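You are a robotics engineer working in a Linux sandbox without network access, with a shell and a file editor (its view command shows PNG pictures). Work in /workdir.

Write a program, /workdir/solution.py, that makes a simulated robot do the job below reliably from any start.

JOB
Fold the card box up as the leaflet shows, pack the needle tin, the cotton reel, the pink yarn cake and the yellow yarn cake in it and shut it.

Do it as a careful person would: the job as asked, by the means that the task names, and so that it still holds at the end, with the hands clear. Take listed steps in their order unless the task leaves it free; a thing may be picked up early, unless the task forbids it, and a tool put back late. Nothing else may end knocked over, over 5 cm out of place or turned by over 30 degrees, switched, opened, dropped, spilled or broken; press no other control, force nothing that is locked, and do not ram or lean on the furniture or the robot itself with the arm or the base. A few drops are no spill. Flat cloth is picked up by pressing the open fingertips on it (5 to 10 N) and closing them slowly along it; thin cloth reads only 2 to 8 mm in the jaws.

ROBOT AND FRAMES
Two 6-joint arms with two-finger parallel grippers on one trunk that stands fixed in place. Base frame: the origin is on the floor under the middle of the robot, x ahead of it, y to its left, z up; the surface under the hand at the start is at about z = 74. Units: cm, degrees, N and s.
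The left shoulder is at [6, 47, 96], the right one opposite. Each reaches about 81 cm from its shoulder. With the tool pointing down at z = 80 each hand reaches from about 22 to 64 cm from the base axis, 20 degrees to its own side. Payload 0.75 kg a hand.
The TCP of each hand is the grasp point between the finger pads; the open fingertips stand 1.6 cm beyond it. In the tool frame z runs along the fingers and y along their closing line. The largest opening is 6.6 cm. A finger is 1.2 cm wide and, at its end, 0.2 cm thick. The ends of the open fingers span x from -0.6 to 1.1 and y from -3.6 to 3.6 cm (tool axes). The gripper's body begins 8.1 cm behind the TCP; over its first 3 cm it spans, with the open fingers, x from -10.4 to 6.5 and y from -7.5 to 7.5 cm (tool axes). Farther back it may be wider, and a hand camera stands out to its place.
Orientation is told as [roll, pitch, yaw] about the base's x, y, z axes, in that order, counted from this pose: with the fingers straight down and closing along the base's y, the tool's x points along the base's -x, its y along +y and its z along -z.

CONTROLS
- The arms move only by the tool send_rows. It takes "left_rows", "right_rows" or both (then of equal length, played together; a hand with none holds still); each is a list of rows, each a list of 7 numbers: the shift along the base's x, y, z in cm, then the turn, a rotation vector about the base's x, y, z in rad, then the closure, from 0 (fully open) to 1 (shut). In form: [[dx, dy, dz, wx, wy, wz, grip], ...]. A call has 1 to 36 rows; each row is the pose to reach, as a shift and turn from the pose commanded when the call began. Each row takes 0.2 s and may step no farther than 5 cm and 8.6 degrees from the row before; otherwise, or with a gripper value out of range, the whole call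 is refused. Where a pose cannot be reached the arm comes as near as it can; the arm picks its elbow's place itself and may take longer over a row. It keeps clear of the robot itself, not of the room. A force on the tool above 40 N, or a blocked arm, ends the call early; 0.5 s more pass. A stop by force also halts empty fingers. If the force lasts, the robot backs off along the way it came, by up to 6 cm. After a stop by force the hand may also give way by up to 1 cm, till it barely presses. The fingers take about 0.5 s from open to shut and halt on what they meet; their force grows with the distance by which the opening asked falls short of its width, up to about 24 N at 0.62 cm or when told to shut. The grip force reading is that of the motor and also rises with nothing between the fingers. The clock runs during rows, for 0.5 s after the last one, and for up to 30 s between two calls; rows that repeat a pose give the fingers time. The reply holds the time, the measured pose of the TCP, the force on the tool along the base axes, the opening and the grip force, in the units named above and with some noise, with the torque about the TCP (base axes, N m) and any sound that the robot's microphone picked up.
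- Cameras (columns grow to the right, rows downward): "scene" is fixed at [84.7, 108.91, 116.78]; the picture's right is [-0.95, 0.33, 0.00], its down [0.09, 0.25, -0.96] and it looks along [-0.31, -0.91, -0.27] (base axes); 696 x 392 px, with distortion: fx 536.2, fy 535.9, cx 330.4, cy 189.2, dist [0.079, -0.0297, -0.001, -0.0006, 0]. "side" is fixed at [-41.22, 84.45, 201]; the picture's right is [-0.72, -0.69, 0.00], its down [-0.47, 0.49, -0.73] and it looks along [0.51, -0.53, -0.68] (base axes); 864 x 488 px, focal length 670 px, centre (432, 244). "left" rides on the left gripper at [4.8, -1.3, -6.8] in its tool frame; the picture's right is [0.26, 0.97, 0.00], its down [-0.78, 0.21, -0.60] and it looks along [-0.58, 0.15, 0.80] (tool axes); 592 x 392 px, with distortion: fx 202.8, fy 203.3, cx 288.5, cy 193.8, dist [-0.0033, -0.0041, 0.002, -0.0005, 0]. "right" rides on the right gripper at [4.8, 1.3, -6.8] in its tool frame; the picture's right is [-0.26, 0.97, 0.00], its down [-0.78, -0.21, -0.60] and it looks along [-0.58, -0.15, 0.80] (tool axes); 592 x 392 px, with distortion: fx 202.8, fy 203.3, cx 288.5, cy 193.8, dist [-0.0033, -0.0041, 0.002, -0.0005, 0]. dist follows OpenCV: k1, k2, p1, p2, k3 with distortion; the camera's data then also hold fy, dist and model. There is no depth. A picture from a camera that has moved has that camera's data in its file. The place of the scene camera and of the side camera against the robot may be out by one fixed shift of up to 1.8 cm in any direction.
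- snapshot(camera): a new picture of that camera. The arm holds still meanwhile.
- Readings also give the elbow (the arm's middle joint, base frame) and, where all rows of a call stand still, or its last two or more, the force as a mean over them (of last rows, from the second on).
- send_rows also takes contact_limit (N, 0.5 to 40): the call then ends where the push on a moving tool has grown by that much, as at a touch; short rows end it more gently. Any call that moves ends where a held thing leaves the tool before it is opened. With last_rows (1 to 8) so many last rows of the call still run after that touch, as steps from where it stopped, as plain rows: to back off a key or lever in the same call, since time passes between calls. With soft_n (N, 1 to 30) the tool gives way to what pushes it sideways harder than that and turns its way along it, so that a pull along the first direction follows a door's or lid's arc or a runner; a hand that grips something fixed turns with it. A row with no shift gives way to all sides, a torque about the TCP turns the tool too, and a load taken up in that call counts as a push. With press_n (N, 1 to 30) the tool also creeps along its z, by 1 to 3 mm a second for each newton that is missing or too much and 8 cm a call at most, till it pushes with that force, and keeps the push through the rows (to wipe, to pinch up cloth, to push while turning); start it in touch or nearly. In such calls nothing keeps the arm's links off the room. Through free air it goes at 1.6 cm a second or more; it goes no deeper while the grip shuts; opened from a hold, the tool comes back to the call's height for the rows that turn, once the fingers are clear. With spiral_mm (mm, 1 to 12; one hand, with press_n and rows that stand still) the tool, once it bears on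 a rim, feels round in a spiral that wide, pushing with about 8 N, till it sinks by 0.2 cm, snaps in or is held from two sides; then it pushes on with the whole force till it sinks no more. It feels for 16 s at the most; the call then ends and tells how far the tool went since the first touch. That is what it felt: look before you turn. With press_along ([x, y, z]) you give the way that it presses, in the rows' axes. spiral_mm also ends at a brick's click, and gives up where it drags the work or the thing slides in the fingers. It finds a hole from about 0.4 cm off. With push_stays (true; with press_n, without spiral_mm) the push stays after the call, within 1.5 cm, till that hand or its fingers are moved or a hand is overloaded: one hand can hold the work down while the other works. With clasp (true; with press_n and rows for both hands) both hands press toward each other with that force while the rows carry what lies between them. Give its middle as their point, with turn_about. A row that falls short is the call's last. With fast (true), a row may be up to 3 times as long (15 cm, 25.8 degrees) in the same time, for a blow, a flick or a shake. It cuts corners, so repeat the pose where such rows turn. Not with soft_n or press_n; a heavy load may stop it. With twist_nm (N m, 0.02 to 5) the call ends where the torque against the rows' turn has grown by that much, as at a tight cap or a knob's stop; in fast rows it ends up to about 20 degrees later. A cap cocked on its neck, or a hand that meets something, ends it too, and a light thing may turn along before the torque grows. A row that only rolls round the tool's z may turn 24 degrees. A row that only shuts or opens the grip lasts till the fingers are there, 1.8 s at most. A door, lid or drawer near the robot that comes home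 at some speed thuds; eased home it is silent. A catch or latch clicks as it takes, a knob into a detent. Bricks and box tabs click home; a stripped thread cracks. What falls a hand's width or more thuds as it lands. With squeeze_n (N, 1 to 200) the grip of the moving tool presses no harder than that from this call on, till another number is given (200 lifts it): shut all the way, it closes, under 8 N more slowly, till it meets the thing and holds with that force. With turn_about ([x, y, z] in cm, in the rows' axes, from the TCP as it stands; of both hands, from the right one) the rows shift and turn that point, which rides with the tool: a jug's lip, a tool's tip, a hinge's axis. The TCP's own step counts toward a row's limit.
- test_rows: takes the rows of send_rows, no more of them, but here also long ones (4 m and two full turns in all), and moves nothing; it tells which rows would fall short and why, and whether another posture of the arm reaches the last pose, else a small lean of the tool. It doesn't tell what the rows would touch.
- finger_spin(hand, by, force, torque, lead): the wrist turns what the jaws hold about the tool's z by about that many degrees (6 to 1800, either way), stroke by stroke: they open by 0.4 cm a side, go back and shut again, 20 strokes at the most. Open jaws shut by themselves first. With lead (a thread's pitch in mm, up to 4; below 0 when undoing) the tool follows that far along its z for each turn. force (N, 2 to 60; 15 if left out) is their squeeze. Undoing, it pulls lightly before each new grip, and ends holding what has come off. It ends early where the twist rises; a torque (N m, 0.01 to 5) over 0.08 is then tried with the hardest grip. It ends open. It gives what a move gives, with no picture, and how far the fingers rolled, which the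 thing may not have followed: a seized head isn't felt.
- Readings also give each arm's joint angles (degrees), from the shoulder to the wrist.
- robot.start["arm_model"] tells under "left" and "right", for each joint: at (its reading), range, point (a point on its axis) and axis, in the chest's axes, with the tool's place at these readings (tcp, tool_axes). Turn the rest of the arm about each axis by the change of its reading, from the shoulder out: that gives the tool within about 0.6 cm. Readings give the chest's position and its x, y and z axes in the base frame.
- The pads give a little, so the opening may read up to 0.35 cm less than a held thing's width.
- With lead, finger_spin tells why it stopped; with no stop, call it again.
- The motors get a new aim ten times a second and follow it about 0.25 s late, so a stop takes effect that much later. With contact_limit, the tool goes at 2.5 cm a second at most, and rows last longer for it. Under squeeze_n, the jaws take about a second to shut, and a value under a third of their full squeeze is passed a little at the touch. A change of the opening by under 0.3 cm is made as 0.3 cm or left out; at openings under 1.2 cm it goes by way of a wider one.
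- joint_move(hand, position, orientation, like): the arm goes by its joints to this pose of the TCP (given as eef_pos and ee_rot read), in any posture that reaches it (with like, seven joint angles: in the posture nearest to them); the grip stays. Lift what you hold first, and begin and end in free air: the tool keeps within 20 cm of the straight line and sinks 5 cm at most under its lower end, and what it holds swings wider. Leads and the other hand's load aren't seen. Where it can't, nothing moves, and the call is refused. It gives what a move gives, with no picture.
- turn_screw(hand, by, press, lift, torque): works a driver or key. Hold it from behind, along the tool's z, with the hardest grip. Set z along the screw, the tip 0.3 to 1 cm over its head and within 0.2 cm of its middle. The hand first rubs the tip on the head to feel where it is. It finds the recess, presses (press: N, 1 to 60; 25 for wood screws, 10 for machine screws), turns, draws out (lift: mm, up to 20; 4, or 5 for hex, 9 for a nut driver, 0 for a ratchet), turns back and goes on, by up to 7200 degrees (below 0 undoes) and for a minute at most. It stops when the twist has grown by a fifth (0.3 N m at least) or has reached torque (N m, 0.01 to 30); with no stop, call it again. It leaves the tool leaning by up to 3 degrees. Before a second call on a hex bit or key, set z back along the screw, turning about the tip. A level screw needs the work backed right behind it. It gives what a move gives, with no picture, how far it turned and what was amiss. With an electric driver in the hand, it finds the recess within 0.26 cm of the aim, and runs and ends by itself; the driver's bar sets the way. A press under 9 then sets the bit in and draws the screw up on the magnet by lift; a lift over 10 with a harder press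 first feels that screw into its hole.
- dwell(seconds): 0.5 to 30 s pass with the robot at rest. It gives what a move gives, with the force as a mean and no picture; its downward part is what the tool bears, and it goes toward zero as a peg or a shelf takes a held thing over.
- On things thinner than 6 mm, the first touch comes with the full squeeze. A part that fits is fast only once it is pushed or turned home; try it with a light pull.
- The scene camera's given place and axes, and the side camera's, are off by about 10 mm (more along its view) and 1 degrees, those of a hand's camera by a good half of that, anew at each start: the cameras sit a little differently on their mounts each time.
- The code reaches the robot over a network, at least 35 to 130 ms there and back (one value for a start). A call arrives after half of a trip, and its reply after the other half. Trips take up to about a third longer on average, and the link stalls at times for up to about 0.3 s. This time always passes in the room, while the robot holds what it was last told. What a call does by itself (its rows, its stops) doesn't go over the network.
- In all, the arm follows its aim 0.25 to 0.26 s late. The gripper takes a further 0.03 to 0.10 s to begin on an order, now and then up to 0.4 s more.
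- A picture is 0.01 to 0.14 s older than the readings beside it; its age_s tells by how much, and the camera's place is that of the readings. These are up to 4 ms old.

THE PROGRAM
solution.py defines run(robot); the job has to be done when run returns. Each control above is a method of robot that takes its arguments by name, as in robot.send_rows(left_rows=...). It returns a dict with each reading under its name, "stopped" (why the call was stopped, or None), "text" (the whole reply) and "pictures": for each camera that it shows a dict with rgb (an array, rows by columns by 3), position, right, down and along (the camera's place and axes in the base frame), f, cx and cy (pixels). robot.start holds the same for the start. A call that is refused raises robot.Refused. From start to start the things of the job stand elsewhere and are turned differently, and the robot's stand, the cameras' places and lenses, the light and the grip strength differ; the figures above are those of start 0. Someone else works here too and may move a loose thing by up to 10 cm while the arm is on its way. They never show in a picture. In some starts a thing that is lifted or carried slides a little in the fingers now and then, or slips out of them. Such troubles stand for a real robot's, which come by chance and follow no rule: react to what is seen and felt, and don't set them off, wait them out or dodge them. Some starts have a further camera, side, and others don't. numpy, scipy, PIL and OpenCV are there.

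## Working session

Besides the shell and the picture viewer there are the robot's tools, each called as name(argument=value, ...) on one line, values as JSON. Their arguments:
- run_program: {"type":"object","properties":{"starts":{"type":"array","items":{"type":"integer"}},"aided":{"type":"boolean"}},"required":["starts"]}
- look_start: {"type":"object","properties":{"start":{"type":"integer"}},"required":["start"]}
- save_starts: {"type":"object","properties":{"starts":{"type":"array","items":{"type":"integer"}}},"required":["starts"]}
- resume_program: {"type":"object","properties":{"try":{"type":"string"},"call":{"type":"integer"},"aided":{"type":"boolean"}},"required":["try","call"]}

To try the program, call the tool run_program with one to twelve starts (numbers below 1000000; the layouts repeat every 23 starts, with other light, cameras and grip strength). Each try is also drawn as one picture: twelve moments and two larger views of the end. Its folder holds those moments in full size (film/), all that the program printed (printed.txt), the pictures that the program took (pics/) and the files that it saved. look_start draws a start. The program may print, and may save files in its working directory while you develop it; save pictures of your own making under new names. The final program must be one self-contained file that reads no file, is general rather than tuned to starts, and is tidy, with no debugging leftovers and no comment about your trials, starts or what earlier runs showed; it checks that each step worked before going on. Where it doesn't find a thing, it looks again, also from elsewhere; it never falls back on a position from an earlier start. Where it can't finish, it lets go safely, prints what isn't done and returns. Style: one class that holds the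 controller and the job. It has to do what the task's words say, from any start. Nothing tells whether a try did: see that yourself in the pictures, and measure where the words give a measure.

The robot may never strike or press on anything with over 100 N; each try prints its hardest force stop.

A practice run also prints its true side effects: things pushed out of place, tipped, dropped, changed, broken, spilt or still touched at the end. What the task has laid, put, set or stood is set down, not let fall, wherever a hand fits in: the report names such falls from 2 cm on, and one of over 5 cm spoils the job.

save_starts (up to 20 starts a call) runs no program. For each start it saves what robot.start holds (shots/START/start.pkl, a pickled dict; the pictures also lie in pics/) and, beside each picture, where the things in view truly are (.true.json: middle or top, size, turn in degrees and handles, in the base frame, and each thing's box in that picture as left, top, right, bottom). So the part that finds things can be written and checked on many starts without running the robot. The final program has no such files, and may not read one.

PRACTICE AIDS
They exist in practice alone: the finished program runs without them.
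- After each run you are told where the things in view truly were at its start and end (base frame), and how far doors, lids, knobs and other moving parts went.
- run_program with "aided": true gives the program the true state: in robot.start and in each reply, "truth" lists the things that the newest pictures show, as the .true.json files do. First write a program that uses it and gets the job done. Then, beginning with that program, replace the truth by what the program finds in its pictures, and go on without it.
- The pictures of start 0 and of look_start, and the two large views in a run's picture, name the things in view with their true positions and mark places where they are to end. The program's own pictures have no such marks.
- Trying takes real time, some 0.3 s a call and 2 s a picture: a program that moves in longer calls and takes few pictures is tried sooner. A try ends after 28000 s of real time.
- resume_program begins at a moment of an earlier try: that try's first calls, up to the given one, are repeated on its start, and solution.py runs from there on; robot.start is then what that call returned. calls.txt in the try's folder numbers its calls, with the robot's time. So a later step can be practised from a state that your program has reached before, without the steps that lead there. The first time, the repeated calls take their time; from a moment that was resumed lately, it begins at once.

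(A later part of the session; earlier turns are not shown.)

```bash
            joints = self.joints(hand)
            self.goal[hand], self.slack[hand], self.push[hand] = joints, np.zeros(6), NO_PUSH
            self.sent[hand] = self.arm(hand, joints + self.deflection(hand, joints, NO_PUSH))[:2]
        self.adrift = set(HANDS)

    def anchor(self, hand):
        """In free air, make a guessed command certain by giving it as an absolute pose."""
        if hand in self.adrift:
            tcp, tool = self.sent[hand]
            angles = Rotation.from_matrix(tool @ TOOL_DOWN).as_euler('xyz', degrees=True)
            self.note(self.robot.joint_move(hand=hand, position=tcp.tolist(),
                                            orientation=angles.tolist(),
                                            like=self.readings[hand + '_joint angles']))
            self.adrift.remove(hand)

    def move(self, ways, step=2.5, turn=7.0, hold=0, **options):
        """Take hands through lists of ways together, at so many cm and degrees a row."""
        last = {hand: self.aim(hand) for hand in ways}
        targets = {hand: [] for hand in ways}
        for leg in zip(*ways.values()):
            spans, count = {}, 1
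            for hand, way in zip(ways, leg):
                start = last[hand]
                end = Way(*[old if new is None else new for old, new in zip(start, way)])
                first, final = (self.joints_for(hand, w.tip, w.tool) for w in (start, end))
                count = max(count, np.linalg.norm(end.tip - start.tip) / step,
                            np.linalg.norm(turn_between(start.tool, end.tool)) / turn,
                            np.abs(final - first).max() / 9,
                            np.linalg.norm(end.push - start.push) / 5)
                spans[hand], last[hand] = (start, end, first, final), end
            for part in np.linspace(0, 1, int(np.ceil(count - 1e-3)) + 1)[1:]:
                for hand, (start, end, first, final) in spans.items():
                    tip, _, opening, push = (a + part * (b - a) for a, b in zip(start, end))
                    tool = self.box_pose(hand, first + part * (final - first))[1]
                    targets[hand].append((self.joints_for(hand, tip, tool), opening, push))
        self.play({hand: self.commands(hand, row + row[-1:] * hold)
                   for hand, row in targets.items()}, options)

    def commands(self, hand, targets):
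        """The poses to command so that weight, push and friction leave the arm at its targets."""
        poses = []
        for joints, opening, push in targets:
            self.slack[hand] = np.clip(self.slack[hand] + 10 * (joints - self.goal[hand]), -1, 1)
            self.goal[hand], self.opening[hand], self.push[hand] = joints, opening, push
            load = self.deflection(hand, joints, self.axes @ push)
            lag = self.slack[hand] * (JOINT_FRICTION + GEAR_FRICTION * np.abs(load))
            closure = float(np.clip(1 - opening / OPEN, 0, 1))
            poses.append((*self.arm(hand, joints + load + lag)[:2], closure))
        return poses

    def play(self, poses, options):
        """Send commanded poses as rows, halving the steps that are too long for one."""
        poses = [dict(zip(poses, row)) for row in zip(*poses.values())]
        while poses:
            before, count = self.sent, 0
            while count < min(len(poses), 36):
                row = poses[count]
                turns = {hand: turn_between(before[hand][1], row[hand][1]) for hand in row}
                if any(np.linalg.norm(row[hand][0] - before[hand][0]) > 4.9
                       or np.linalg.norm(turns[hand]) > 8.5 for hand in row):
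                    poses.insert(count, {hand: ((before[hand][0] + row[hand][0]) / 2,
                                                rot(*turns[hand] / 2) @ before[hand][1],
                                                row[hand][2]) for hand in row})
                else:
                    before, count = row, count + 1
            rows = {hand + '_rows': [self.as_row(hand, *row[hand]) for row in poses[:count]]
                    for hand in before}
            self.note(self.robot.send_rows(**rows, **options))
            self.sent = {**self.sent, **{hand: pose[:2] for hand, pose in before.items()}}
            text = self.readings['text']
            if 'left the tool' in text and not self.carrying:
                count = int(re.search(r'stopped in row (\d+)', text).group(1)) - 1
                kept = dict(self.goal), dict(self.slack), dict(self.push)
                self.start_from_readings()
                self.goal, self.slack, self.push = kept
            elif self.readings['stopped'] or 'out of reach' in text:
                self.start_from_readings()
                raise RuntimeError('a move was stopped')
            poses = poses[count:]

    def as_row(self, hand, tcp, tool, closure):
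        turn = np.radians(turn_between(self.sent[hand][1], tool))
        return [*(tcp - self.sent[hand][0]).tolist(), *turn.tolist(), closure]

    def go(self, hand, *ways, **options):
        self.move({hand: ways}, **options)

    def wait(self, seconds):
        self.note(self.robot.dwell(seconds=seconds))

    def clear_height(self):
        """A height at which the fingertips pass over the box and the things."""
        return max(9.0, max(part.rim[:, 2].max() for part in self.shape(self.angles).values()) + 3)

    def travel(self, hand, way, hold=0):
        """Go up, over and down to a way."""
        start = self.aim(hand).tip
        height = self.clear_height()
        if start[2] < height - 0.5:
            self.go(hand, Way(vec(*start[:2], height), push=NO_PUSH))
        self.anchor(hand)
        above = vec(*way.tip[:2], max(height, way.tip[2]))
        self.go(hand, way._replace(tip=above), way, step=3.5, hold=hold)

    def stand_by(self, hand):
        """Take a hand out of the other one's way."""
        home = 1 if hand == self.back else -1
        self.travel(hand, Way(vec(0, 4 + 26 * home, 19), lean(0, 0, 90 * home), OPEN))

    def press(self, hand, x, y, tool, opening, force):
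        """Hold the card down on the table."""
        self.travel(hand, Way(vec(x, y, 8), tool, opening))
        self.go(hand, Way(vec(x, y, 1.5)), Way(vec(x, y, 0.5)), Way(push=vec(0, 0, -force)), step=2)

    def back_off(self):
        """Stop pushing, let go and take both hands up."""
        self.carrying = False
        for hand in HANDS:
            try:
                opening = min(self.gap(hand) + 1.5, OPEN)
                self.go(hand, Way(opening=opening, push=NO_PUSH), hold=3, squeeze_n=200)
                tip = self.aim(hand).tip
                self.go(hand, Way(vec(*tip[:2], max(tip[2], 18))), step=1.5)
            except (RuntimeError, self.robot.Refused):
                continue

EOF
cat > prog/c_vision.py <<'EOF'
    # Pictures.

    def snapshot(self, hand):
        return self.read_picture(hand, self.robot.snapshot(camera=hand)['pictures'][hand])

    def read_picture(self, hand, picture):
        """A picture with its camera, its colours against the table's and what each pixel shows."""
        rgb = picture['rgb'].astype(np.float32)
        view = SimpleNamespace(hand=hand, joints=self.joints(hand), dist=vec(*picture['dist']),
                               focal=vec(picture['f'], picture['fy']),
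                               centre=vec(picture['cx'], picture['cy']),
                               sharp=cv2.GaussianBlur(rgb, (0, 0), 0.6))
        self.place_camera(view, self.offsets[hand], self.mounts[hand])
        logs = np.log(cv2.GaussianBlur(rgb, (0, 0), 1.0) + 4)
        on_table = self.rectified(view, logs, np.arange(30, 57), np.arange(-55, 56)).reshape(-1, 3)
        on_table = on_table[on_table[:, 2] > 0]
        if len(on_table) < 100:
            on_table = logs.reshape(-1, 3)
        bright = on_table[on_table[:, 2] > np.percentile(on_table[:, 2], 97) - 0.25]
        logs -= np.median(bright, axis=0)
        view.redness, view.yellowness = logs[..., 0] - logs[..., 1], logs[..., 1] - logs[..., 2]
        view.light = logs.mean(axis=2)
        warmth = view.redness + view.yellowness
        card = ((warmth > 0.22) & (view.light > -1.2) & (view.redness < view.yellowness + 0.02)
                & (view.redness > 0.03) & (view.yellowness < 0.42))
        table = (warmth < 0.18) & (view.light > -0.6) & (np.abs(view.redness) < 0.15)
        view.kinds = (card * INSIDE + table * OUTSIDE).astype(np.float32)
        edge = [(self.table_edge, y, self.origin[2]) for y in range(-70, 71, 2)]
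        far = [(90, y, self.origin[2]) for y in range(70, -71, -2)]
        view.kinds *= self.filled(view, [np.array(edge + far)])
        return view

    @staticmethod
    def mount(hand, error):
        """The hand camera's place and axes in the tool frame."""
        k = HANDS[hand]
        along = unit(vec(-0.577, 0.153 * k, 0.802))
        right = unit(np.cross(vec(-0.776, 0.205 * k, -0.597), along))
        axes = np.column_stack([right, np.cross(along, right), along])
        return vec(4.76, -1.27 * k, -6.75) + error[:3], rot(*error[3:]) @ axes

    def place_camera(self, view, offsets, mount_error):
        tcp, tool = self.arm(view.hand, view.joints + offsets)[:2]
        place, axes = self.mount(view.hand, mount_error)
        view.place, view.axes = tcp + tool @ place, tool @ axes

    @staticmethod
    def lens(view, points):
        """The pixels of points in the camera's own frame."""
        flat = points[..., :2] / np.maximum(points[..., 2:], 1e-2)
        x, y = flat[..., 0], flat[..., 1]
        r = np.minimum(x * x + y * y, 4.0)
        k1, k2, p1, p2, k3 = view.dist
        gain = 1 + r * (k1 + r * (k2 + r * k3)) + 2 * np.clip(p1 * y + p2 * x, -0.1, 0.1)
        return (flat * gain[..., None] + r[..., None] * vec(p2, p1)) * view.focal + view.centre

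    def pixels(self, view, points):
        return self.lens(view, (points - view.place) @ view.axes)

    def rectified(self, view, image, xs, ys):
        """An image as it lies on the table, with x down the rows and y along them."""
        grid = np.stack(np.meshgrid(xs, ys, [self.origin[2]], indexing='ij'), axis=-1)[:, :, 0]
        pixels = np.clip(self.pixels(view, grid), -9, 9999).astype(np.float32)
        return cv2.remap(image, pixels, None, cv2.INTER_NEAREST)

    def filled(self, view, polygons):
        mask = np.zeros(view.light.shape, np.uint8)
        for polygon in polygons:
            pixels = np.clip(self.pixels(view, polygon), -2e4, 2e4)
            cv2.fillPoly(mask, [np.round(pixels * 16).astype(np.int32)], 1, shift=4)
        return mask

    @staticmethod
    def sampled(image, pixels, order=0):
        return map_coordinates(image, [pixels[..., 1], pixels[..., 0]], order=order)

    def find_edges(self, image, kinds, pixels, normals, reach):
        """The strongest step from a dark inside to a bright outside along each normal."""
        steps = np.arange(-reach - 3, reach + 3.1, 0.5)
        line = pixels[:, None] + steps[:, None] * normals[:, None]
        values, kind = self.sampled(image, line, 1), self.sampled(kinds, line)
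        rise = values[:, 8:-4] - values[:, 4:-8]
        usable = rise * (kind[:, :-12] == INSIDE) * (kind[:, 12:] == OUTSIDE)
        best = np.clip(usable.argmax(axis=1), 1, rise.shape[1] - 2)
        rows = np.arange(len(best))
        before, peak, after = (rise[rows, best + i] for i in (-1, 0, 1))
        fine = np.clip((before - after) / np.minimum(2 * (before - 2 * peak + after), -1e-6), -1, 1)
        return pixels + (steps[best + 6] + fine / 2)[:, None] * normals, usable[rows, best] > 15

    # The box in pictures.

    @staticmethod
    def shape(angles):
        """Each panel's rim, the rim's direction and the inner face's normal in the box frame."""
        parts = {None: SimpleNamespace(turn=np.eye(3), shift=vec(0, 0, HALF_CARD))}
        for name, flat in PANELS.items():
            parent, fold = parts[flat.parent], rot(*angles[name] * flat.axis)
            turn = parent.turn @ fold
            shift = parent.shift + parent.turn @ (flat.crease - fold @ flat.crease)
            parts[name] = SimpleNamespace(turn=turn, shift=shift, rim=flat.rim @ turn.T + shift,
                                          along=flat.along @ turn.T,
                                          face=np.tile(turn[:, 2], (len(flat.rim), 1)))
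        del parts[None]
        return parts

    def box_mask(self, view, angles, origin, axes):
        return self.filled(view, [origin + (part.rim + s * HALF_CARD * part.face) @ axes.T
                                  for part in self.shape(angles).values() for s in (1, -1)])

    def silhouette(self, view, angles, origin, axes, panels):
        """The rim points that border the box's image: which, on what face, and their normals."""
        parts = self.shape(angles)
        rim, along, face = (np.vstack([getattr(parts[name], field) for name in panels])
                            for field in ('rim', 'along', 'face'))
        outward, sight = np.cross(along, face), (view.place - origin) @ axes - rim
        depth = -HALF_CARD * np.sign((sight * outward).sum(1) * (sight * face).sum(1))[:, None]
        edge = rim + depth * face
        here, ahead, outside = (self.pixels(view, origin + (edge + shift) @ axes.T)
                                for shift in (0, 0.05 * along, 0.1 * outward + depth * face))
        normals = unit(ahead - here)[:, ::-1] * vec(1, -1)
        normals *= np.sign(((outside - here) * normals).sum(1))[:, None]
        free = 1 - self.box_mask(view, angles, origin, axes)
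        chosen = self.sampled(free, here + 2.5 * normals) * self.sampled(free, here + 6 * normals)
        chosen = np.flatnonzero(chosen)
        return chosen, depth[chosen], normals[chosen]

    def fit_box(self, view, panels, hinges=(), reaches=(12, 8, 5, 3, 3), floating=False):
        """Match the edges of some panels: by the box's place, some hinges and, if the camera's
        pose is in doubt, the box's height and tilt."""
        doubt = 1.0 if floating else 1e-3
        spread = np.r_[3, 3, 3 * doubt, 6 * doubt, 6 * doubt, 8, np.full(len(hinges), 10.0)]

        def state(x):
            folds = {name: self.angles[name] + more for name, more in zip(hinges, x[6:])}
            return {**self.angles, **folds}, self.origin + x[:3], rot(*x[3:6]) @ self.axes

        def points(x):
            parts = self.shape(state(x)[0])
            rim = np.vstack([parts[name].rim for name in panels])[chosen]
            return rim + depth * np.vstack([parts[name].face for name in panels])[chosen]

        def pixels(x):
            _, origin, axes = state(x)
            return self.pixels(view, origin + points(x) @ axes.T)

        def misfit(x):
            return ((pixels(x) - found) * normals).sum(1)

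        x = np.zeros(len(spread))
        for reach in reaches:
            chosen, depth, normals = self.silhouette(view, *state(x), panels)
            found, seen = self.find_edges(view.sharp[..., 2], view.kinds, pixels(x), normals, reach)
            x, sigma = robust_step(misfit, x, spread, reach / 5, 0.2 * seen)
        good = seen & (np.abs(misfit(x)) < 1.5)
        inner, outer = (self.sampled(view.kinds, pixels(x) + k * normals) for k in (-3, 3))
        angles, origin, axes = state(x)
        return SimpleNamespace(angles=angles, origin=origin, axes=axes, sigma=sigma, view=view,
                               share=good.sum() / max((good | (inner * outer != 0)).sum(), 20),
                               points=points(x)[good], found=found[good], normals=normals[good])

    def best_angle(self, view, hinge):
        """The fold at which the box best covers the card in the picture."""
        def score(angle):
            mask = self.box_mask(view, {**self.angles, hinge: angle}, self.origin, self.axes)
            return (view.kinds * mask).sum() - 2 * abs(angle - self.angles[hinge])
        return max([self.angles[hinge], *range(0, 111, 5)], key=score)

    def search_box(self, views, turns, radius):
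        """Move and turn the box frame to where the box's outline best fits pictures."""
        xs, ys = np.arange(-20, 110), np.arange(-85, 86)
        ground = np.clip(sum(self.rectified(view, view.kinds, xs, ys) for view in views), -1, 1)
        eye = (views[0].place - self.origin) @ self.axes
        outlines = [eye[:2] + (part.rim[:, :2] - eye[:2]) * eye[2] / (eye[2] - part.rim[:, 2:])
                    for part in self.shape(self.angles).values()]
        far = np.hypot(*np.meshgrid(xs[45:-45] - self.origin[0], ys[45:-45] - self.origin[1],
                                    indexing='ij')) > radius
        best = (-np.inf,)
        for turn in turns:
            axes = rot(z=turn) @ self.axes
            body = np.zeros((91, 91), np.uint8)
            for outline in outlines:
                corners = (outline @ axes[:2, :2].T + 45)[:, ::-1]
                cv2.fillPoly(body, [np.round(corners * 16).astype(np.int32)], 1, shift=4)
            ring = cv2.dilate(body, np.ones((7, 7))) - body
            pattern = (body / body.sum() - ring / ring.sum()).astype(np.float32)
            scores = cv2.matchTemplate(ground, pattern, cv2.TM_CCORR) - 9 * far
            i, j = np.unravel_index(scores.argmax(), scores.shape)
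            if scores[i, j] > best[0]:
                best = scores[i, j], vec(xs[i + 45], ys[j + 45], self.origin[2]), axes
        _, self.origin, self.axes = best

    def look(self, hand, y, hinges=(), panels=tuple(PANELS)):
        """Find the box anew from above a place along it, and how far some hinges are folded."""
        def carried(name):
            return name is not None and (name in hinges or carried(PANELS[name].parent))

        steady = [name for name in panels if not carried(name)]
        home = 1 if hand == self.back else -1
        for x, higher, camera in ((0, 0, 90), (0, 0, 90), (-4, 5, 135), (0, 8, 180), (0, 4, 90)):
            tip = vec(x, y, max(17, self.clear_height()) + higher)
            self.travel(hand, Way(tip, lean(0, 0, camera * home), OPEN), hold=2)
            view = self.snapshot(hand)
            before = self.origin
            if self.match_box(view, steady, panels, hinges):
                if np.linalg.norm(self.origin - before) < 3:
                    return
            else:
                known = self.origin, self.axes
                self.search_box([view], range(-45, 46, 3), 14)
                if not self.match_box(view, steady, panels, hinges):
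                    self.origin, self.axes = known
        raise RuntimeError('the box is not to be seen')

    def match_box(self, view, steady, panels, hinges):
        known = self.origin, self.axes, dict(self.angles)
        if hinges and steady:
            fit = self.fit_box(view, steady)
            if fit.share > 0.7:
                self.origin, self.axes = fit.origin, fit.axes
        for hinge in hinges:
            self.angles[hinge] = self.best_angle(view, hinge)
        fit = self.fit_box(view, panels, hinges)
        if fit.share < 0.65 or fit.sigma[:2].max() > 0.3 or fit.sigma[5] > 1:
            self.origin, self.axes, self.angles = known
            return False
        self.origin, self.axes, self.angles = fit.origin, fit.axes, fit.angles
        return True

    # Calibration.

    def fit_fingers(self, view):
        """Match the open fingers' edges, which tie the camera to the fingertips."""
        points, along = [], []
        for s in (1, -1):
            for start, direction, sense, span in (
                    (vec(0.84, 3.585 * s, 1.63), vec(0.204, 0.426 * s, -1), -s, (0.3, 3, 14)),
                    (vec(0, 3.3 * s, 1.63), vec(-1, 0, 0), s, (-0.3, 0.3, 6)),
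                    (vec(-0.12, 3.3 * s, 1.63), vec(-0.36, 0.099 * s, -1), s, (0.3, 5, 20))):
                points += [start + t * direction for t in np.linspace(*span)]
                along += [sense * direction] * span[2]
        points, along = np.array(points), np.array(along)

        def pixels(error, shift=0):
            place, axes = self.mount(view.hand, error)
            return self.lens(view, (points + shift - place) @ axes)

        def misfit(error):
            return ((pixels(error) - found) * normals).sum(1)[seen]

        red = view.sharp[..., 0]
        kinds = np.where(red < 100, INSIDE, OUTSIDE)
        error = np.zeros(6)
        for reach in (30, 20, 12, 8, 5, 3, 3):
            normals = unit(pixels(error, 0.02 * along) - pixels(error))[:, ::-1] * vec(-1, 1)
            found, seen = self.find_edges(red, kinds, pixels(error), normals, reach)
            error, _ = robust_step(misfit, error, MOUNT_SPREAD, reach / 5, 0.5)
        return error, misfit

    def calibrate(self, fits, fingers):
        """Find the joints' offsets, the cameras' mounts and the blank's place from all pictures."""
        def split(x):
            return (dict(zip(HANDS, x[:12].reshape(2, 6))), dict(zip(HANDS, x[12:24].reshape(2, 6))),
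                    self.origin + x[24:27], rot(z=x[27]) @ self.axes)

        def misfit(x):
            offsets, mounts, origin, axes = split(x)
            errors = [fingers[hand](mounts[hand]) for hand in HANDS]
            for fit in fits:
                self.place_camera(fit.view, offsets[fit.view.hand], mounts[fit.view.hand])
                pixels = self.pixels(fit.view, origin + fit.points @ axes.T)
                errors.append(((pixels - fit.found) * fit.normals).sum(1))
            return np.concatenate(errors)

        weight = np.concatenate([np.full(len(fingers[hand](np.zeros(6))), 1.0) for hand in HANDS]
                                + [np.full(len(fit.points), 0.1) for fit in fits])
        spread = np.r_[OFFSET_SPREAD, OFFSET_SPREAD, MOUNT_SPREAD, MOUNT_SPREAD, 5, 5, 0.2, 10]
        x = np.r_[(*self.offsets.values(), *self.mounts.values(), np.zeros(4))]
        for scale in (8, 4, 2, 1, 1):
            x, _ = robust_step(misfit, x, spread, scale, weight)
        error = np.median(np.abs(misfit(x)))
        self.offsets, self.mounts, self.origin, self.axes = split(x)
        return error

    # The things in pictures.

    def find_thing(self, view, name, floor=0.0):
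        """The places where a thing's colour and outline fit: (x, y, turn) and the misfit."""
        thing = THINGS[name]
        found = []
        for margin in (0.0, 0.11) if name == 'cotton reel' else (0.0,):
            coloured = ((view.redness > thing.redness[0]) & (view.redness < thing.redness[1])
                        & (view.yellowness > thing.yellowness[0] + margin)
                        & (view.yellowness < thing.yellowness[1]) & (view.light > -1.7))
            mask = cv2.morphologyEx(coloured.astype(np.uint8), cv2.MORPH_OPEN, np.ones((3, 3)))
            for contour in cv2.findContours(mask, cv2.RETR_EXTERNAL, cv2.CHAIN_APPROX_NONE)[0]:
                hull = cv2.convexHull(contour)
                inside = cv2.fillConvexPoly(np.zeros_like(mask), hull, 1) > 0
                if 40 < inside.sum() < 2e4 and coloured[inside].mean() > 0.6:
                    found += self.fit_thing(view, name, hull[:, 0].astype(float), floor)
        return sorted(found, key=lambda sighting: sighting[1])

    def fit_thing(self, view, name, hull, floor):
        """Match how far a blob and the thing's image extend in each direction."""
        thing = THINGS[name]
        top = self.origin[2] + floor + thing.height
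        camera = np.array([[view.focal[0], 0, view.centre[0]], [0, view.focal[1], view.centre[1]],
                           [0, 0, 1]])
        rays = cv2.undistortPoints(hull[:, None], camera, view.dist)[:, 0]
        rays = np.column_stack([rays, np.ones(len(rays))]) @ view.axes.T
        if rays[:, 2].max() > -0.3:
            return []
        blob = view.place[:2] + rays[:, :2] * (top - view.place[2]) / rays[:, 2:]
        compass = np.column_stack([cosd(np.arange(0, 360, 15)), sind(np.arange(0, 360, 15))])
        extent, farthest = (blob @ compass.T).max(0), hull[(blob @ compass.T).argmax(0)]
        beyond = farthest + 3 * unit(farthest - hull.mean(0))
        unhidden = ((view.light > -0.95) | (np.abs(view.redness) > 0.25)).astype(np.uint8)
        clear = self.sampled(cv2.erode(unhidden, np.ones((3, 3))), beyond) > 0
        rim = compass * thing.width / 2
        if thing.length > thing.width:
            rim = rim * 0.2 + np.sign(compass) * (vec(thing.length, thing.width) - 0.6) / 2
        shrink = (view.place[2] - top) / (view.place[2] - top + thing.height)

        def misfit(x):
            upper = start[:2] + x[:2] + rim @ rot(z=start[2] + x[2])[:2, :2].T
            lower = view.place[:2] + (upper - view.place[:2]) * shrink
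            least = (upper @ compass.T).max(0)
            most = np.maximum(least, (lower @ compass.T).max(0))
            if name != 'cotton reel':
                least = most
            return (extent + x[3] - np.clip(extent + x[3], least, most))[clear]

        if clear.sum() < 12:
            return []
        centre, (length, width), turn = cv2.minAreaRect(blob.astype(np.float32))
        start = vec(*centre, turn if length > width else turn + 90)
        x = np.zeros(4)
        for scale in (1, 0.5, 0.3, 0.2):
            x, _ = robust_step(misfit, x, vec(5, 5, 30, 0.03), scale)
        place = start + x[:3]
        distance = np.linalg.norm(vec(*place[:2], top) - view.place)
        error = np.sqrt(np.mean(misfit(x) ** 2)) / (0.15 + 0.004 * distance)
        if name == 'cotton reel':
            ring = np.column_stack([place[:2] + 1.2 * compass, np.full(len(compass), top)])
            hole = np.column_stack([place[:2] + 0.3 * compass, np.full(len(compass), top)])
            wood, dark = (self.sampled(view.light, self.pixels(view, p)) for p in (ring, hole))
            error += dark.min() > np.median(wood) - 0.1
        on_table = 12 < place[0] < 85 and abs(place[1]) < 68
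        return [(place, error + distance / 100)] if error < 1 and on_table else []

EOF
cat > prog/d_job.py <<'EOF'
    # Getting ready.

    def until(self, done, act, tries=4):
        """Act and check till a step has worked; after a mishap, back off and begin with a look."""
        for attempt in range(tries + 1):
            try:
                if done():
                    return
                if attempt < tries:
                    act(attempt)
            except (RuntimeError, self.robot.Refused):
                self.back_off()
        raise RuntimeError('it did not work in several tries')

    def post(self, hand, place, leaning):
        """A way in the box frame from one in the base frame that is given for the left hand."""
        k = HANDS[hand]
        tool = lean(k * leaning[0], leaning[1], k * leaning[2])
        return Way(self.in_box_frame((place[0], k * place[1])) + vec(0, 0, place[2]),
                   self.axes.T @ tool * vec(1, self.mirror, 1), OPEN)

    def survey(self):
        """Look round with both hands, find the blank and calibrate the arms on it."""
        views = [self.read_picture(hand, self.robot.start['pictures'][hand]) for hand in HANDS]
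        for hand in HANDS:
            self.travel(hand, self.post(hand, *SURVEY[-1]))
        for posts in (SURVEY, SEARCH, SURVEY):
            for hand in HANDS:
                for post in posts:
                    self.travel(hand, self.post(hand, *post), hold=2)
                    views.append(self.snapshot(hand))
                self.travel(hand, self.post(hand, *SURVEY[-1]))
            if self.find_blank(views):
                self.surveyed = views
                return
            views = []
        raise RuntimeError('the blank is not to be seen')

    def find_blank(self, views):
        fingers = {}
        for hand in HANDS:
            trials = [self.fit_fingers(view) for view in views if view.hand == hand][-3:]
            self.mounts[hand], fingers[hand] = max(
                trials, key=lambda trial: (np.abs(trial[1](trial[0])) < 1).sum())
        self.origin, self.axes, self.mirror = vec(42, 0, TABLE_HEIGHT), np.eye(3), 1
        for view in views:
            self.place_camera(view, self.offsets[view.hand], self.mounts[view.hand])
        self.search_box(views, range(0, 360, 3), 35)
        if self.axes[1, 1] < 0:
            self.axes, self.mirror = self.axes * vec(-1, 1, 1), -1
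        self.front, self.back = ('right', 'left')[::self.mirror]
        for reaches in ((30, 20, 12, 8, 5, 3, 3), (8, 5, 3, 3)):
            fits = [self.fit_box(view, PANELS, reaches=reaches, floating=True) for view in views]
            fits = [fit for fit in fits if fit.share > 0.75 and len(fit.points) > 25]
            error = self.calibrate(fits, fingers)
            for view in views:
                self.place_camera(view, self.offsets[view.hand], self.mounts[view.hand])
        xs, ys = np.arange(15, 40, 0.5), np.r_[-55:-35, 35:55]
        table = sum(self.rectified(view, view.kinds, xs, ys) for view in views) < 0
        self.table_edge = xs[table.mean(axis=1) < 0.6].max(initial=15) + 0.5
        counts = [sum(fit.view.hand == hand for fit in fits) for hand in HANDS]
        return error < 1 and min(counts) >= 3

    def find_things(self):
        for name in THINGS:
            sightings = [sighting for view in self.surveyed
                         for sighting in self.find_thing(view, name)]
            if sightings:
                self.places[name] = min(sightings, key=lambda sighting: sighting[1])[0]
            else:
                self.search_thing(name)

    def search_thing(self, name):
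        """Look for a thing from place after place, first on the side where it was last seen."""
        last = self.places.get(name, np.zeros(3))[1]
        for hand in sorted(HANDS, key=lambda hand: -HANDS[hand] * last):
            for other in HANDS:
                self.stand_by(other)
            for post in SEARCH:
                self.travel(hand, self.post(hand, *post), hold=2)
                sightings = self.find_thing(self.snapshot(hand), name)
                if sightings:
                    self.places[name] = sightings[0][0]
                    self.stand_by(hand)
                    return
        raise RuntimeError(f'the {name} is not to be seen')

    def in_the_way(self, name, place):
        """Whether a thing there is in the work area or in the blank's way to it."""
        radius = THINGS[name].length / 2
        spot = place[:2] * vec(1, self.mirror)
        if np.linalg.norm(spot - np.clip(spot, *WORK_AREA)) < radius:
            return True
        shift, turn = self.way_to(FOLDING_PLACE)
        rim = np.vstack([flat.rim for flat in PANELS.values()]) - self.in_box_frame(place)
        return any(np.linalg.norm((rim + self.in_box_frame(place)) @ rot(z=part * turn).T
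                                  + part * shift - self.in_box_frame(place), axis=1).min()
                   < radius + 2.5 for part in np.linspace(0.2, 1, 9))

    def parking_place(self, name):
        """The nearest bare spot of table that is out of the way."""
        here = self.places[name]
        others = [place[:2] for other, place in self.places.items() if other != name]
        spots = [vec(x, np.sign(here[1]) * y) for x in range(30, 55, 2) for y in range(34, 53, 2)]
        for spot in sorted(spots, key=lambda spot: np.linalg.norm(spot - here[:2])):
            if (spot[0] > self.table_edge + 6 and not self.in_the_way(name, spot * vec(1, 0.95))
                    and all(np.linalg.norm(spot - other) > 11 for other in others)):
                return spot
        raise RuntimeError(f'there is no room to put the {name} aside')

    def clear_work_area(self):
        def blocking():
            return [name for name, place in self.places.items() if self.in_the_way(name, place)]

        def put_aside(_):
            name = blocking()[0]
            hand = self.sight_thing(name)
            if name in blocking():
                spot = self.parking_place(name)
                self.pick_up(hand, name)
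                self.carry(hand, name, self.in_box_frame(spot), 4.5)
                self.places[name] = vec(*spot, self.places[name][2])
        self.until(lambda: not blocking(), put_aside, 10)
        for hand in HANDS:
            self.stand_by(hand)

    # Moving the box.

    def way_to(self, place):
        """The shift and the turn, in the box frame, that put the box square at a place."""
        return (self.in_box_frame((place[0], self.mirror * place[1])),
                heading(self.axes[0]))

    def bring_box(self, place, look):
        """Slide the box to a place under two fingertips; tells whether it had to be moved."""
        for attempt in range(6):
            shift, turn = self.way_to(place)
            off = np.abs(self.axes @ shift)
            if off[0] < 0.8 + 0.1 * attempt and off[1] < 1.5 and abs(turn) < 3:
                return attempt > 0

            def stretch(choice):
                ends = (vec(0, choice[1], 0), shift + rot(z=turn) @ vec(0, choice[1], 0))
                ends = [self.origin + self.axes @ end - SHOULDER[choice[0]] for end in ends]
                return (max(np.hypot(*end[:2]) + 2 * max(22 - end[0], 0) for end in ends)
                        + 0.3 * abs(choice[1]))

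            spots = (-2.5, 2.5) + ((-11, 11, 18) if self.angles['side', 1] < 30 else ())
            hand, y = min(((hand, y) for hand in HANDS for y in spots), key=stretch)
            self.stand_by(self.front if hand == self.back else self.back)
            self.press(hand, 0, y, lean(0, 0, 180), 4.5, 8)
            start, end = vec(0, y, 0.5), shift + rot(z=turn) @ vec(0, y, 0.5)
            drag = 2.8 * unit(end - start) + vec(0, 0, -8)
            self.go(hand, Way(push=drag), Way(end, lean(0, 0, 180 + turn)), step=1, turn=3, hold=2)
            self.go(hand, Way(push=vec(0, 0, -8)), Way(push=NO_PUSH), Way(end + vec(0, 0, 8)))
            self.origin, self.axes = self.origin + self.axes @ shift, self.axes @ rot(z=turn)
            self.stand_by(hand)
            look()
        raise RuntimeError('the box does not slide into place')

    # Folding.

    def fold_flank(self, name, hand, y, crease, width, roll, opening, most, seconds):
        """Fold a side or a wing while the other hand holds the card down.

        The outer fingertip lifts the panel's edge by friction, then bends the panel far past
        upright, since the crease springs back by two fifths.
        """
        s = name[1]
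        home, holder = (1, self.front) if hand == self.back else (-1, self.back)

        def at(out, up, push=(0, 0), roll=roll, tilt=0, gap=opening, aside=0):
            outer = vec(s * (crease + out), y + home * aside, up + 0.48 * sind(tilt))
            return Way(outer - vec(s * cosd(roll), 0, -sind(roll)) * gap / 2,
                       rot(y=s * roll) @ lean(90 * home, tilt, 90 * home), gap,
                       vec(-s * push[0], 0, push[1]))

        def bending(angle, force=1):
            force *= 2.5 + max(angle - 120, 0) / 30
            out, up = rot(z=angle)[:2, :2] @ vec(width - 1.25, -HALF_CARD) + vec(0, HALF_CARD)
            return at(out, up, force * vec(sind(angle), cosd(angle)), 0, 30, 2.5, 1.5)

        def go(ways, brace=0, **pace):
            held = [Way(push=vec(s * brace, 0, -20))] * len(ways)
            self.move({hand: ways, holder: held}, **pace)

        def lift():
            go([at(width + 0.5, 1), at(width + 0.5, 0.3), at(width + 0.5, 0.3)], step=2)
            for attempt in range(6):
                force = 4.5 if attempt % 2 else 6.5
                go([at(width + 0.5, 0, (0, -2))], step=1, hold=1)
                go([at(width - 0.22, 0, (3, -2)), at(width - 0.22, 0.15, (force, 0))], 5,
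                   step=0.3, hold=3)
                arc = ((8, 0), (20, 0.5), (35, 0.5), (45, 0.5)) if attempt else ((10, 0), (32, 0))
                go([at(width * cosd(a) - 0.22, width * sind(a) - low, (force, 0)) for a, low in arc],
                   5, step=0.33, hold=2)
                if attempt and s * (self.tip(hand) - self.aim(hand).tip)[0] > -1.1:
                    return
                go([at(width + 0.9, 3), at(width + 0.6, 0.8)], step=1.5)
            raise RuntimeError('the edge slips off the fingertip')

        flat = self.angles[name] < 40
        out = width + 0.5 if flat else width * cosd(self.angles[name] - 20) + 1
        self.travel(hand, at(out, 9, gap=opening if flat else OPEN))
        if not self.push[holder].any():
            self.press(holder, -s * 3.5, y + 1, lean(90, 38, 90), 0, 20)
        if flat:
            lift()
        else:
            go([at(out, 2.5, gap=OPEN)])
        go([at(width * (0.9 * cosd(a) + 0.1 * (cosd(a) - sind(a) + part)) + HALF_CARD * sind(a),
               width * part, (force, 0), 0, tilt, gap)
            for a, part, force, tilt, gap in ((55, 0.62, 4, 13, 0.75 * opening),
                                              (72, 0.66, 3, 30, 2.5))], step=0.6)
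        go([bending(a) for a in (90, 105, 120, 135, most)], step=0.6, hold=2)
        told = most
        for _ in range(5):
            tip = self.tip(hand)
            reached = heading((s * tip[0] - crease + 1.25, tip[2] - 0.38)) + 1
            if reached > most - 2.5:
                break
            told = min(told + most - reached, most + 30)
            go([bending(told)], step=0.3, hold=2)
        self.wait(seconds)
        go([bending(a, 0) for a in (140, 120, 100)]
           + [at(1.6, up, (0, 0), 0, 30, 2.5) for up in (width - 1, 8)], step=1.2)
        self.angles[name] = 0.59 * reached

    def fold_side(self, s):
        name = 'side', s
        panels = [part for part in PANELS if part[0] not in ('front ear', 'back ear')]
        look = partial(self.look, self.front, -13, [name], panels)

        def done():
            self.stand_by(self.back)
            look()
            return self.angles[name] > 84

        def act(attempt):
            self.bring_box(FOLDING_PLACE, look)
            more = min(90 - self.angles[name], 5 * attempt) if self.angles[name] > 70 else 0
            self.fold_flank(name, self.front, -6.5 if s > 0 else -2, 8.15, 5.32, 3.5, OPEN,
                            148 + more, 9)
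        self.until(done, act)

    def fold_ear(self, name):
        """Take an ear between the fingers and swing it in, far past square."""
        s = name[1]
        k, hand, holder = (1, self.back, self.front) if name[0] == 'back ear' else (
            -1, self.front, self.back)
        look = partial(self.look, hand, 13 * k, [name],
                       [part for part in PANELS if part == name or part[0] != name[0]])

        def at(angle, height=3.2, opening=0.0):
            wall = 8.15 + (height - HALF_CARD) * cosd(self.angles['side', s])
            return Way(vec(s * (wall - 4.5 * sind(angle)), k * (8.31 + 4.5 * cosd(angle)), height),
                       lean(0, 0, k * s * (90 + angle)), opening)

        def done():
            look()
            return self.angles[name] > 80

        def act(attempt):
            if not self.push[holder].any():
                self.bring_box(FOLDING_PLACE, look)
                self.press(holder, 0, -11.5 * k, lean(-90 * k, 38, -90 * k), OPEN, 20)
            start, most = max(self.angles[name], -15), 156 + 3 * attempt
            self.travel(hand, at(start, 7.5, 5.5))
            self.go(hand, at(start, 3.2, 5.5), at(start, 3.2, 1.5), at(start), step=1.5, hold=2)
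            if not 0.08 < self.gap(hand) < 0.5:
                raise RuntimeError('the ear is not between the fingers')
            self.go(hand, *map(at, np.linspace(start, most, 26)), hold=20)
            self.go(hand, *map(at, np.linspace(most, 90, 11)), at(90, 3.2, 2.4), at(90, 3.2, 2.4),
                    at(90, 7.5, 2.4), step=1.5)
            self.angles[name] = 90.0
        self.until(done, act)

    def fold_ears(self):
        for end, hand in (('front ear', self.front), ('back ear', self.back)):
            self.stand_by(self.front if hand == self.back else self.back)
            for s in (-1, 1):
                self.angles[end, s] = min(self.angles[end, s], -12.0)
            for s in (-1, 1):
                self.fold_ear((end, s))

    def at_front(self, out, up, roll=3.5, opening=OPEN, push=(0, 0), finger=1):
        """The front hand's outer (1) or inner (-1) fingertip, from the front wall's crease."""
        middle = vec(0, -8.66 - out, up) + finger * vec(0, cosd(roll), sind(roll)) * opening / 2
        return Way(middle, rot(x=roll) @ lean(0, 0, 180), opening, vec(0, *push))

    def work_front(self, ways, brace=0, **pace):
        held = [Way(push=vec(0, -brace, -25))] * len(ways)
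        self.move({self.front: ways, self.back: held}, **pace)

    def hold_floor(self, look):
        if not self.push[self.back].any():
            self.bring_box(FOLDING_PLACE, look)
            self.press(self.back, 0, 7, lean(90, 38, 90), 0, 25)

    def raise_front_wall(self):
        """Lift the front strip's edge by friction, roll the fingertip under it and raise it."""
        at, go = self.at_front, self.work_front
        look = partial(self.look, self.front, -15, ['front wall'])

        def done():
            look()
            return self.angles['front wall'] > 33

        def act(attempt):
            self.hold_floor(look)
            force = 3.5 + 0.7 * attempt
            self.travel(self.front, at(11.7, 8))
            go([at(11.7, 1), at(11.7, 0.3), at(11.7, 0.3)], step=2)
            go([at(11.7, 0, push=(0, -4))], step=1, hold=1)
            go([at(10.9, 0, push=(force, -4)), at(10.8, 1.2, 12, push=(force, 0))], 3, step=0.33)
            go([at(10.2, 2.8, 35, push=(2.5, 0.5))], 3, step=0.4)
            go([at(9.7 * cosd(a) + HALF_CARD * sind(a), HALF_CARD + 9.7 * sind(a), roll,
                   push=1.5 * vec(sind(a), cosd(a)))
                for a, roll in ((25, 50), (45, 45), (65, 35), (90, 30))], step=0.7, hold=3)
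            go([at(5, 8.3, 30), at(9, 6, 30), at(15.5, 5, 30)])
            self.angles['front wall'] = 42.0
        self.stand_by(self.back)
        self.until(done, act)

    def lock_front_wall(self):
        """Roll the inner wall over the ears and press its tabs into the floor's slots."""
        at, go = self.at_front, self.work_front
        hinges = {'front wall': 90.0, 'wall top': 84.0, 'inner wall': 96.0}

        def on_inner_wall(angle):
            top = min(0.85 * angle, 90)
            return (vec(0, 5.46) + 0.66 * vec(-sind(top), cosd(top))
                    + rot(z=angle)[:2, :2] @ vec(HALF_CARD, 3.4))

        def roll_over():
            low = min(self.angles['front wall'] - 7, 60)
            self.travel(self.front, at(15.5, 3, 30))
            go([at(9.5 * cosd(low) + 0.4, 9.5 * sind(low), 30, 4.8, finger=-1)]
               + [at(9.3 * cosd(a) + 0.4, 9.3 * sind(a), 30, 4.8, 1.5 * vec(sind(a), cosd(a)), -1)
                  for a in np.linspace(low, 90, 4)[1:]], step=0.9)
            go([at(*(on_inner_wall(a) + vec(0.2, 0)), 30, 4.8, 2 * vec(cosd(a), -sind(a)), -1)
                for a in (20, 40, 60, 75)], step=0.6)
            for angle, outer, force in ((90, 3.2, 3), (105, 2.8, 5), (120, 2.5, 5), (135, 2.2, 4),
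                                        (150, 2.0, 3), (165, 1.8, 2)):
                span = on_inner_wall(angle) - vec(0.1, outer)
                go([at(*on_inner_wall(angle), heading((-span[0], span[1])), np.hypot(*span),
                       (0, -force), -1)], step=0.4)
            go([at(-2.7, 0.9, 0, 2.9, (0, -2), -1)], step=0.4)
            go([at(-1.5, 0.9, 0, 1.7, (0, -2), -1), at(-0.33, 0.9, 0, 0, (0, -2))], step=0.3, hold=4)
            go([at(-0.33, 0.9, 0, 1.1, (0, -2), 0)], hold=4)
            go([at(-0.33, 0.9, 0, 3, finger=0), at(-0.33, 7, 0, 3, finger=0)])

        def done():
            self.look(self.front, -9, ['front wall'])
            return self.angles['front wall'] > 80 and 'click' in self.sounds

        def act(_):
            self.hold_floor(lambda: self.look(self.front, -9))
            if self.angles['front wall'] < 80:
                roll_over()
            else:
                self.travel(self.front, at(-0.6, 7, 0, 0))
            self.angles.update(hinges)
            go([at(-0.6, 7, 0, 0), at(-0.6, 5.9, 0, 0)], hold=2)
            go([at(-0.6, 5.7, 0, 0, (0, -20))], hold=4)
            go([at(-0.6, 9, 0, 0)])
        self.sounds = ''
        self.until(done, act)
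        self.stand_by(self.back)

    @staticmethod
    def on_lid(wall, lid, along, off):
        """A point along the lid from its crease and off its middle plane, toward the inside."""
        crease = vec(0, 8.66, HALF_CARD) + rot(x=wall) @ vec(0, 5.28, 0)
        return crease + rot(x=wall + lid) @ vec(0, along, off)

    def look_at_tray(self):
        self.look(self.front, -8)

    def fold_back_wall(self):
        """Tip the tray back till the lid's end stays off the table, then raise the lid from below."""
        grip, crease = vec(0, -8.33, 2.5), vec(0, 8.66, 0)

        def tipped(angle):
            return Way(crease + rot(x=-angle) @ (grip - crease), rot(x=-angle) @ lean(0, 0, 180))

        def raised(*steps):
            return [Way(self.on_lid(angle, 0, along, -0.3)) for angle, along in steps]

        def done():
            self.stand_by(self.front)
            self.look(self.back, 24, ['back wall'])
            return self.angles['back wall'] > 17

        def act(attempt):
            self.stand_by(self.back)
            self.look_at_tray()
            self.bring_box(LID_PLACE, self.look_at_tray)
            self.travel(self.back, Way(vec(0, 38, 16), lean(90, 50, 90), 0))
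            self.travel(self.front, Way(grip + vec(0, 0, 5), lean(0, 0, 180), 3.3))
            self.go(self.front, Way(grip), Way(opening=0), hold=3)
            if not 0.5 < self.gap(self.front) < 1.3:
                raise RuntimeError('the front wall is not between the fingers')
            most = 40 + 4 * attempt
            self.go(self.front, *map(tipped, np.linspace(0, most, 5)), step=1.5, hold=15)
            self.go(self.front, *map(tipped, np.linspace(most, 0, 5)), Way(push=vec(0, 0, -3)),
                    step=1.5, hold=3)
            self.go(self.back, Way(vec(0, 37, 1)), Way(vec(0, 29, 1)), step=1.5)
            self.go(self.back, *raised((10, 15), (20, 15), (35, 14.8), (50, 14.5), (65, 14),
                                       (80, 13.5), (88, 13.5)), step=1.2, hold=10)
            self.go(self.back, *raised((80, 13.8), (65, 13.8), (50, 13.8), (35, 13.8)),
                    Way(vec(0, 34, 8)), Way(vec(0, 38, 18)), step=1.5)
            self.go(self.front, Way(opening=2.6, push=NO_PUSH), hold=2)
            self.angles['back wall'] = 25.0
        self.until(done, act)

    def fold_on_lid(self, name, x, along, least, fold):
        """Fold a wing or the flap while the front hand holds the lid flat on the table."""
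        def arc(*angles):
            return [Way(self.on_lid(angle, 0, along, 0.3) + vec(x, 0, 0)) for angle in angles]

        def look_at_lid():
            self.stand_by(self.front)
            self.look(self.back, 24, ['back wall'])

        def done():
            nonlocal rest
            if not self.push[self.front].any():
                look_at_lid()
                self.bring_box(LID_PLACE, look_at_lid)
                self.stand_by(self.back)
                rest = self.angles['back wall']
                self.travel(self.front, arc(50)[0]._replace(tool=lean(270, 38, 270), opening=0))
                self.go(self.front, *arc(35, 25, 15, 5, 0), Way(push=vec(0, 0, -20)), step=1.5)
                self.angles['back wall'] = 0.0
            self.look(self.back, 30, [name], LID_PANELS)
            return self.angles[name] > least

        rest = self.angles['back wall']
        self.until(done, fold)
        self.travel(self.back, Way(vec(0, 38, 19)))
        self.go(self.front, Way(push=NO_PUSH), *arc(5, 15, 25, 35, 50), step=1.5)
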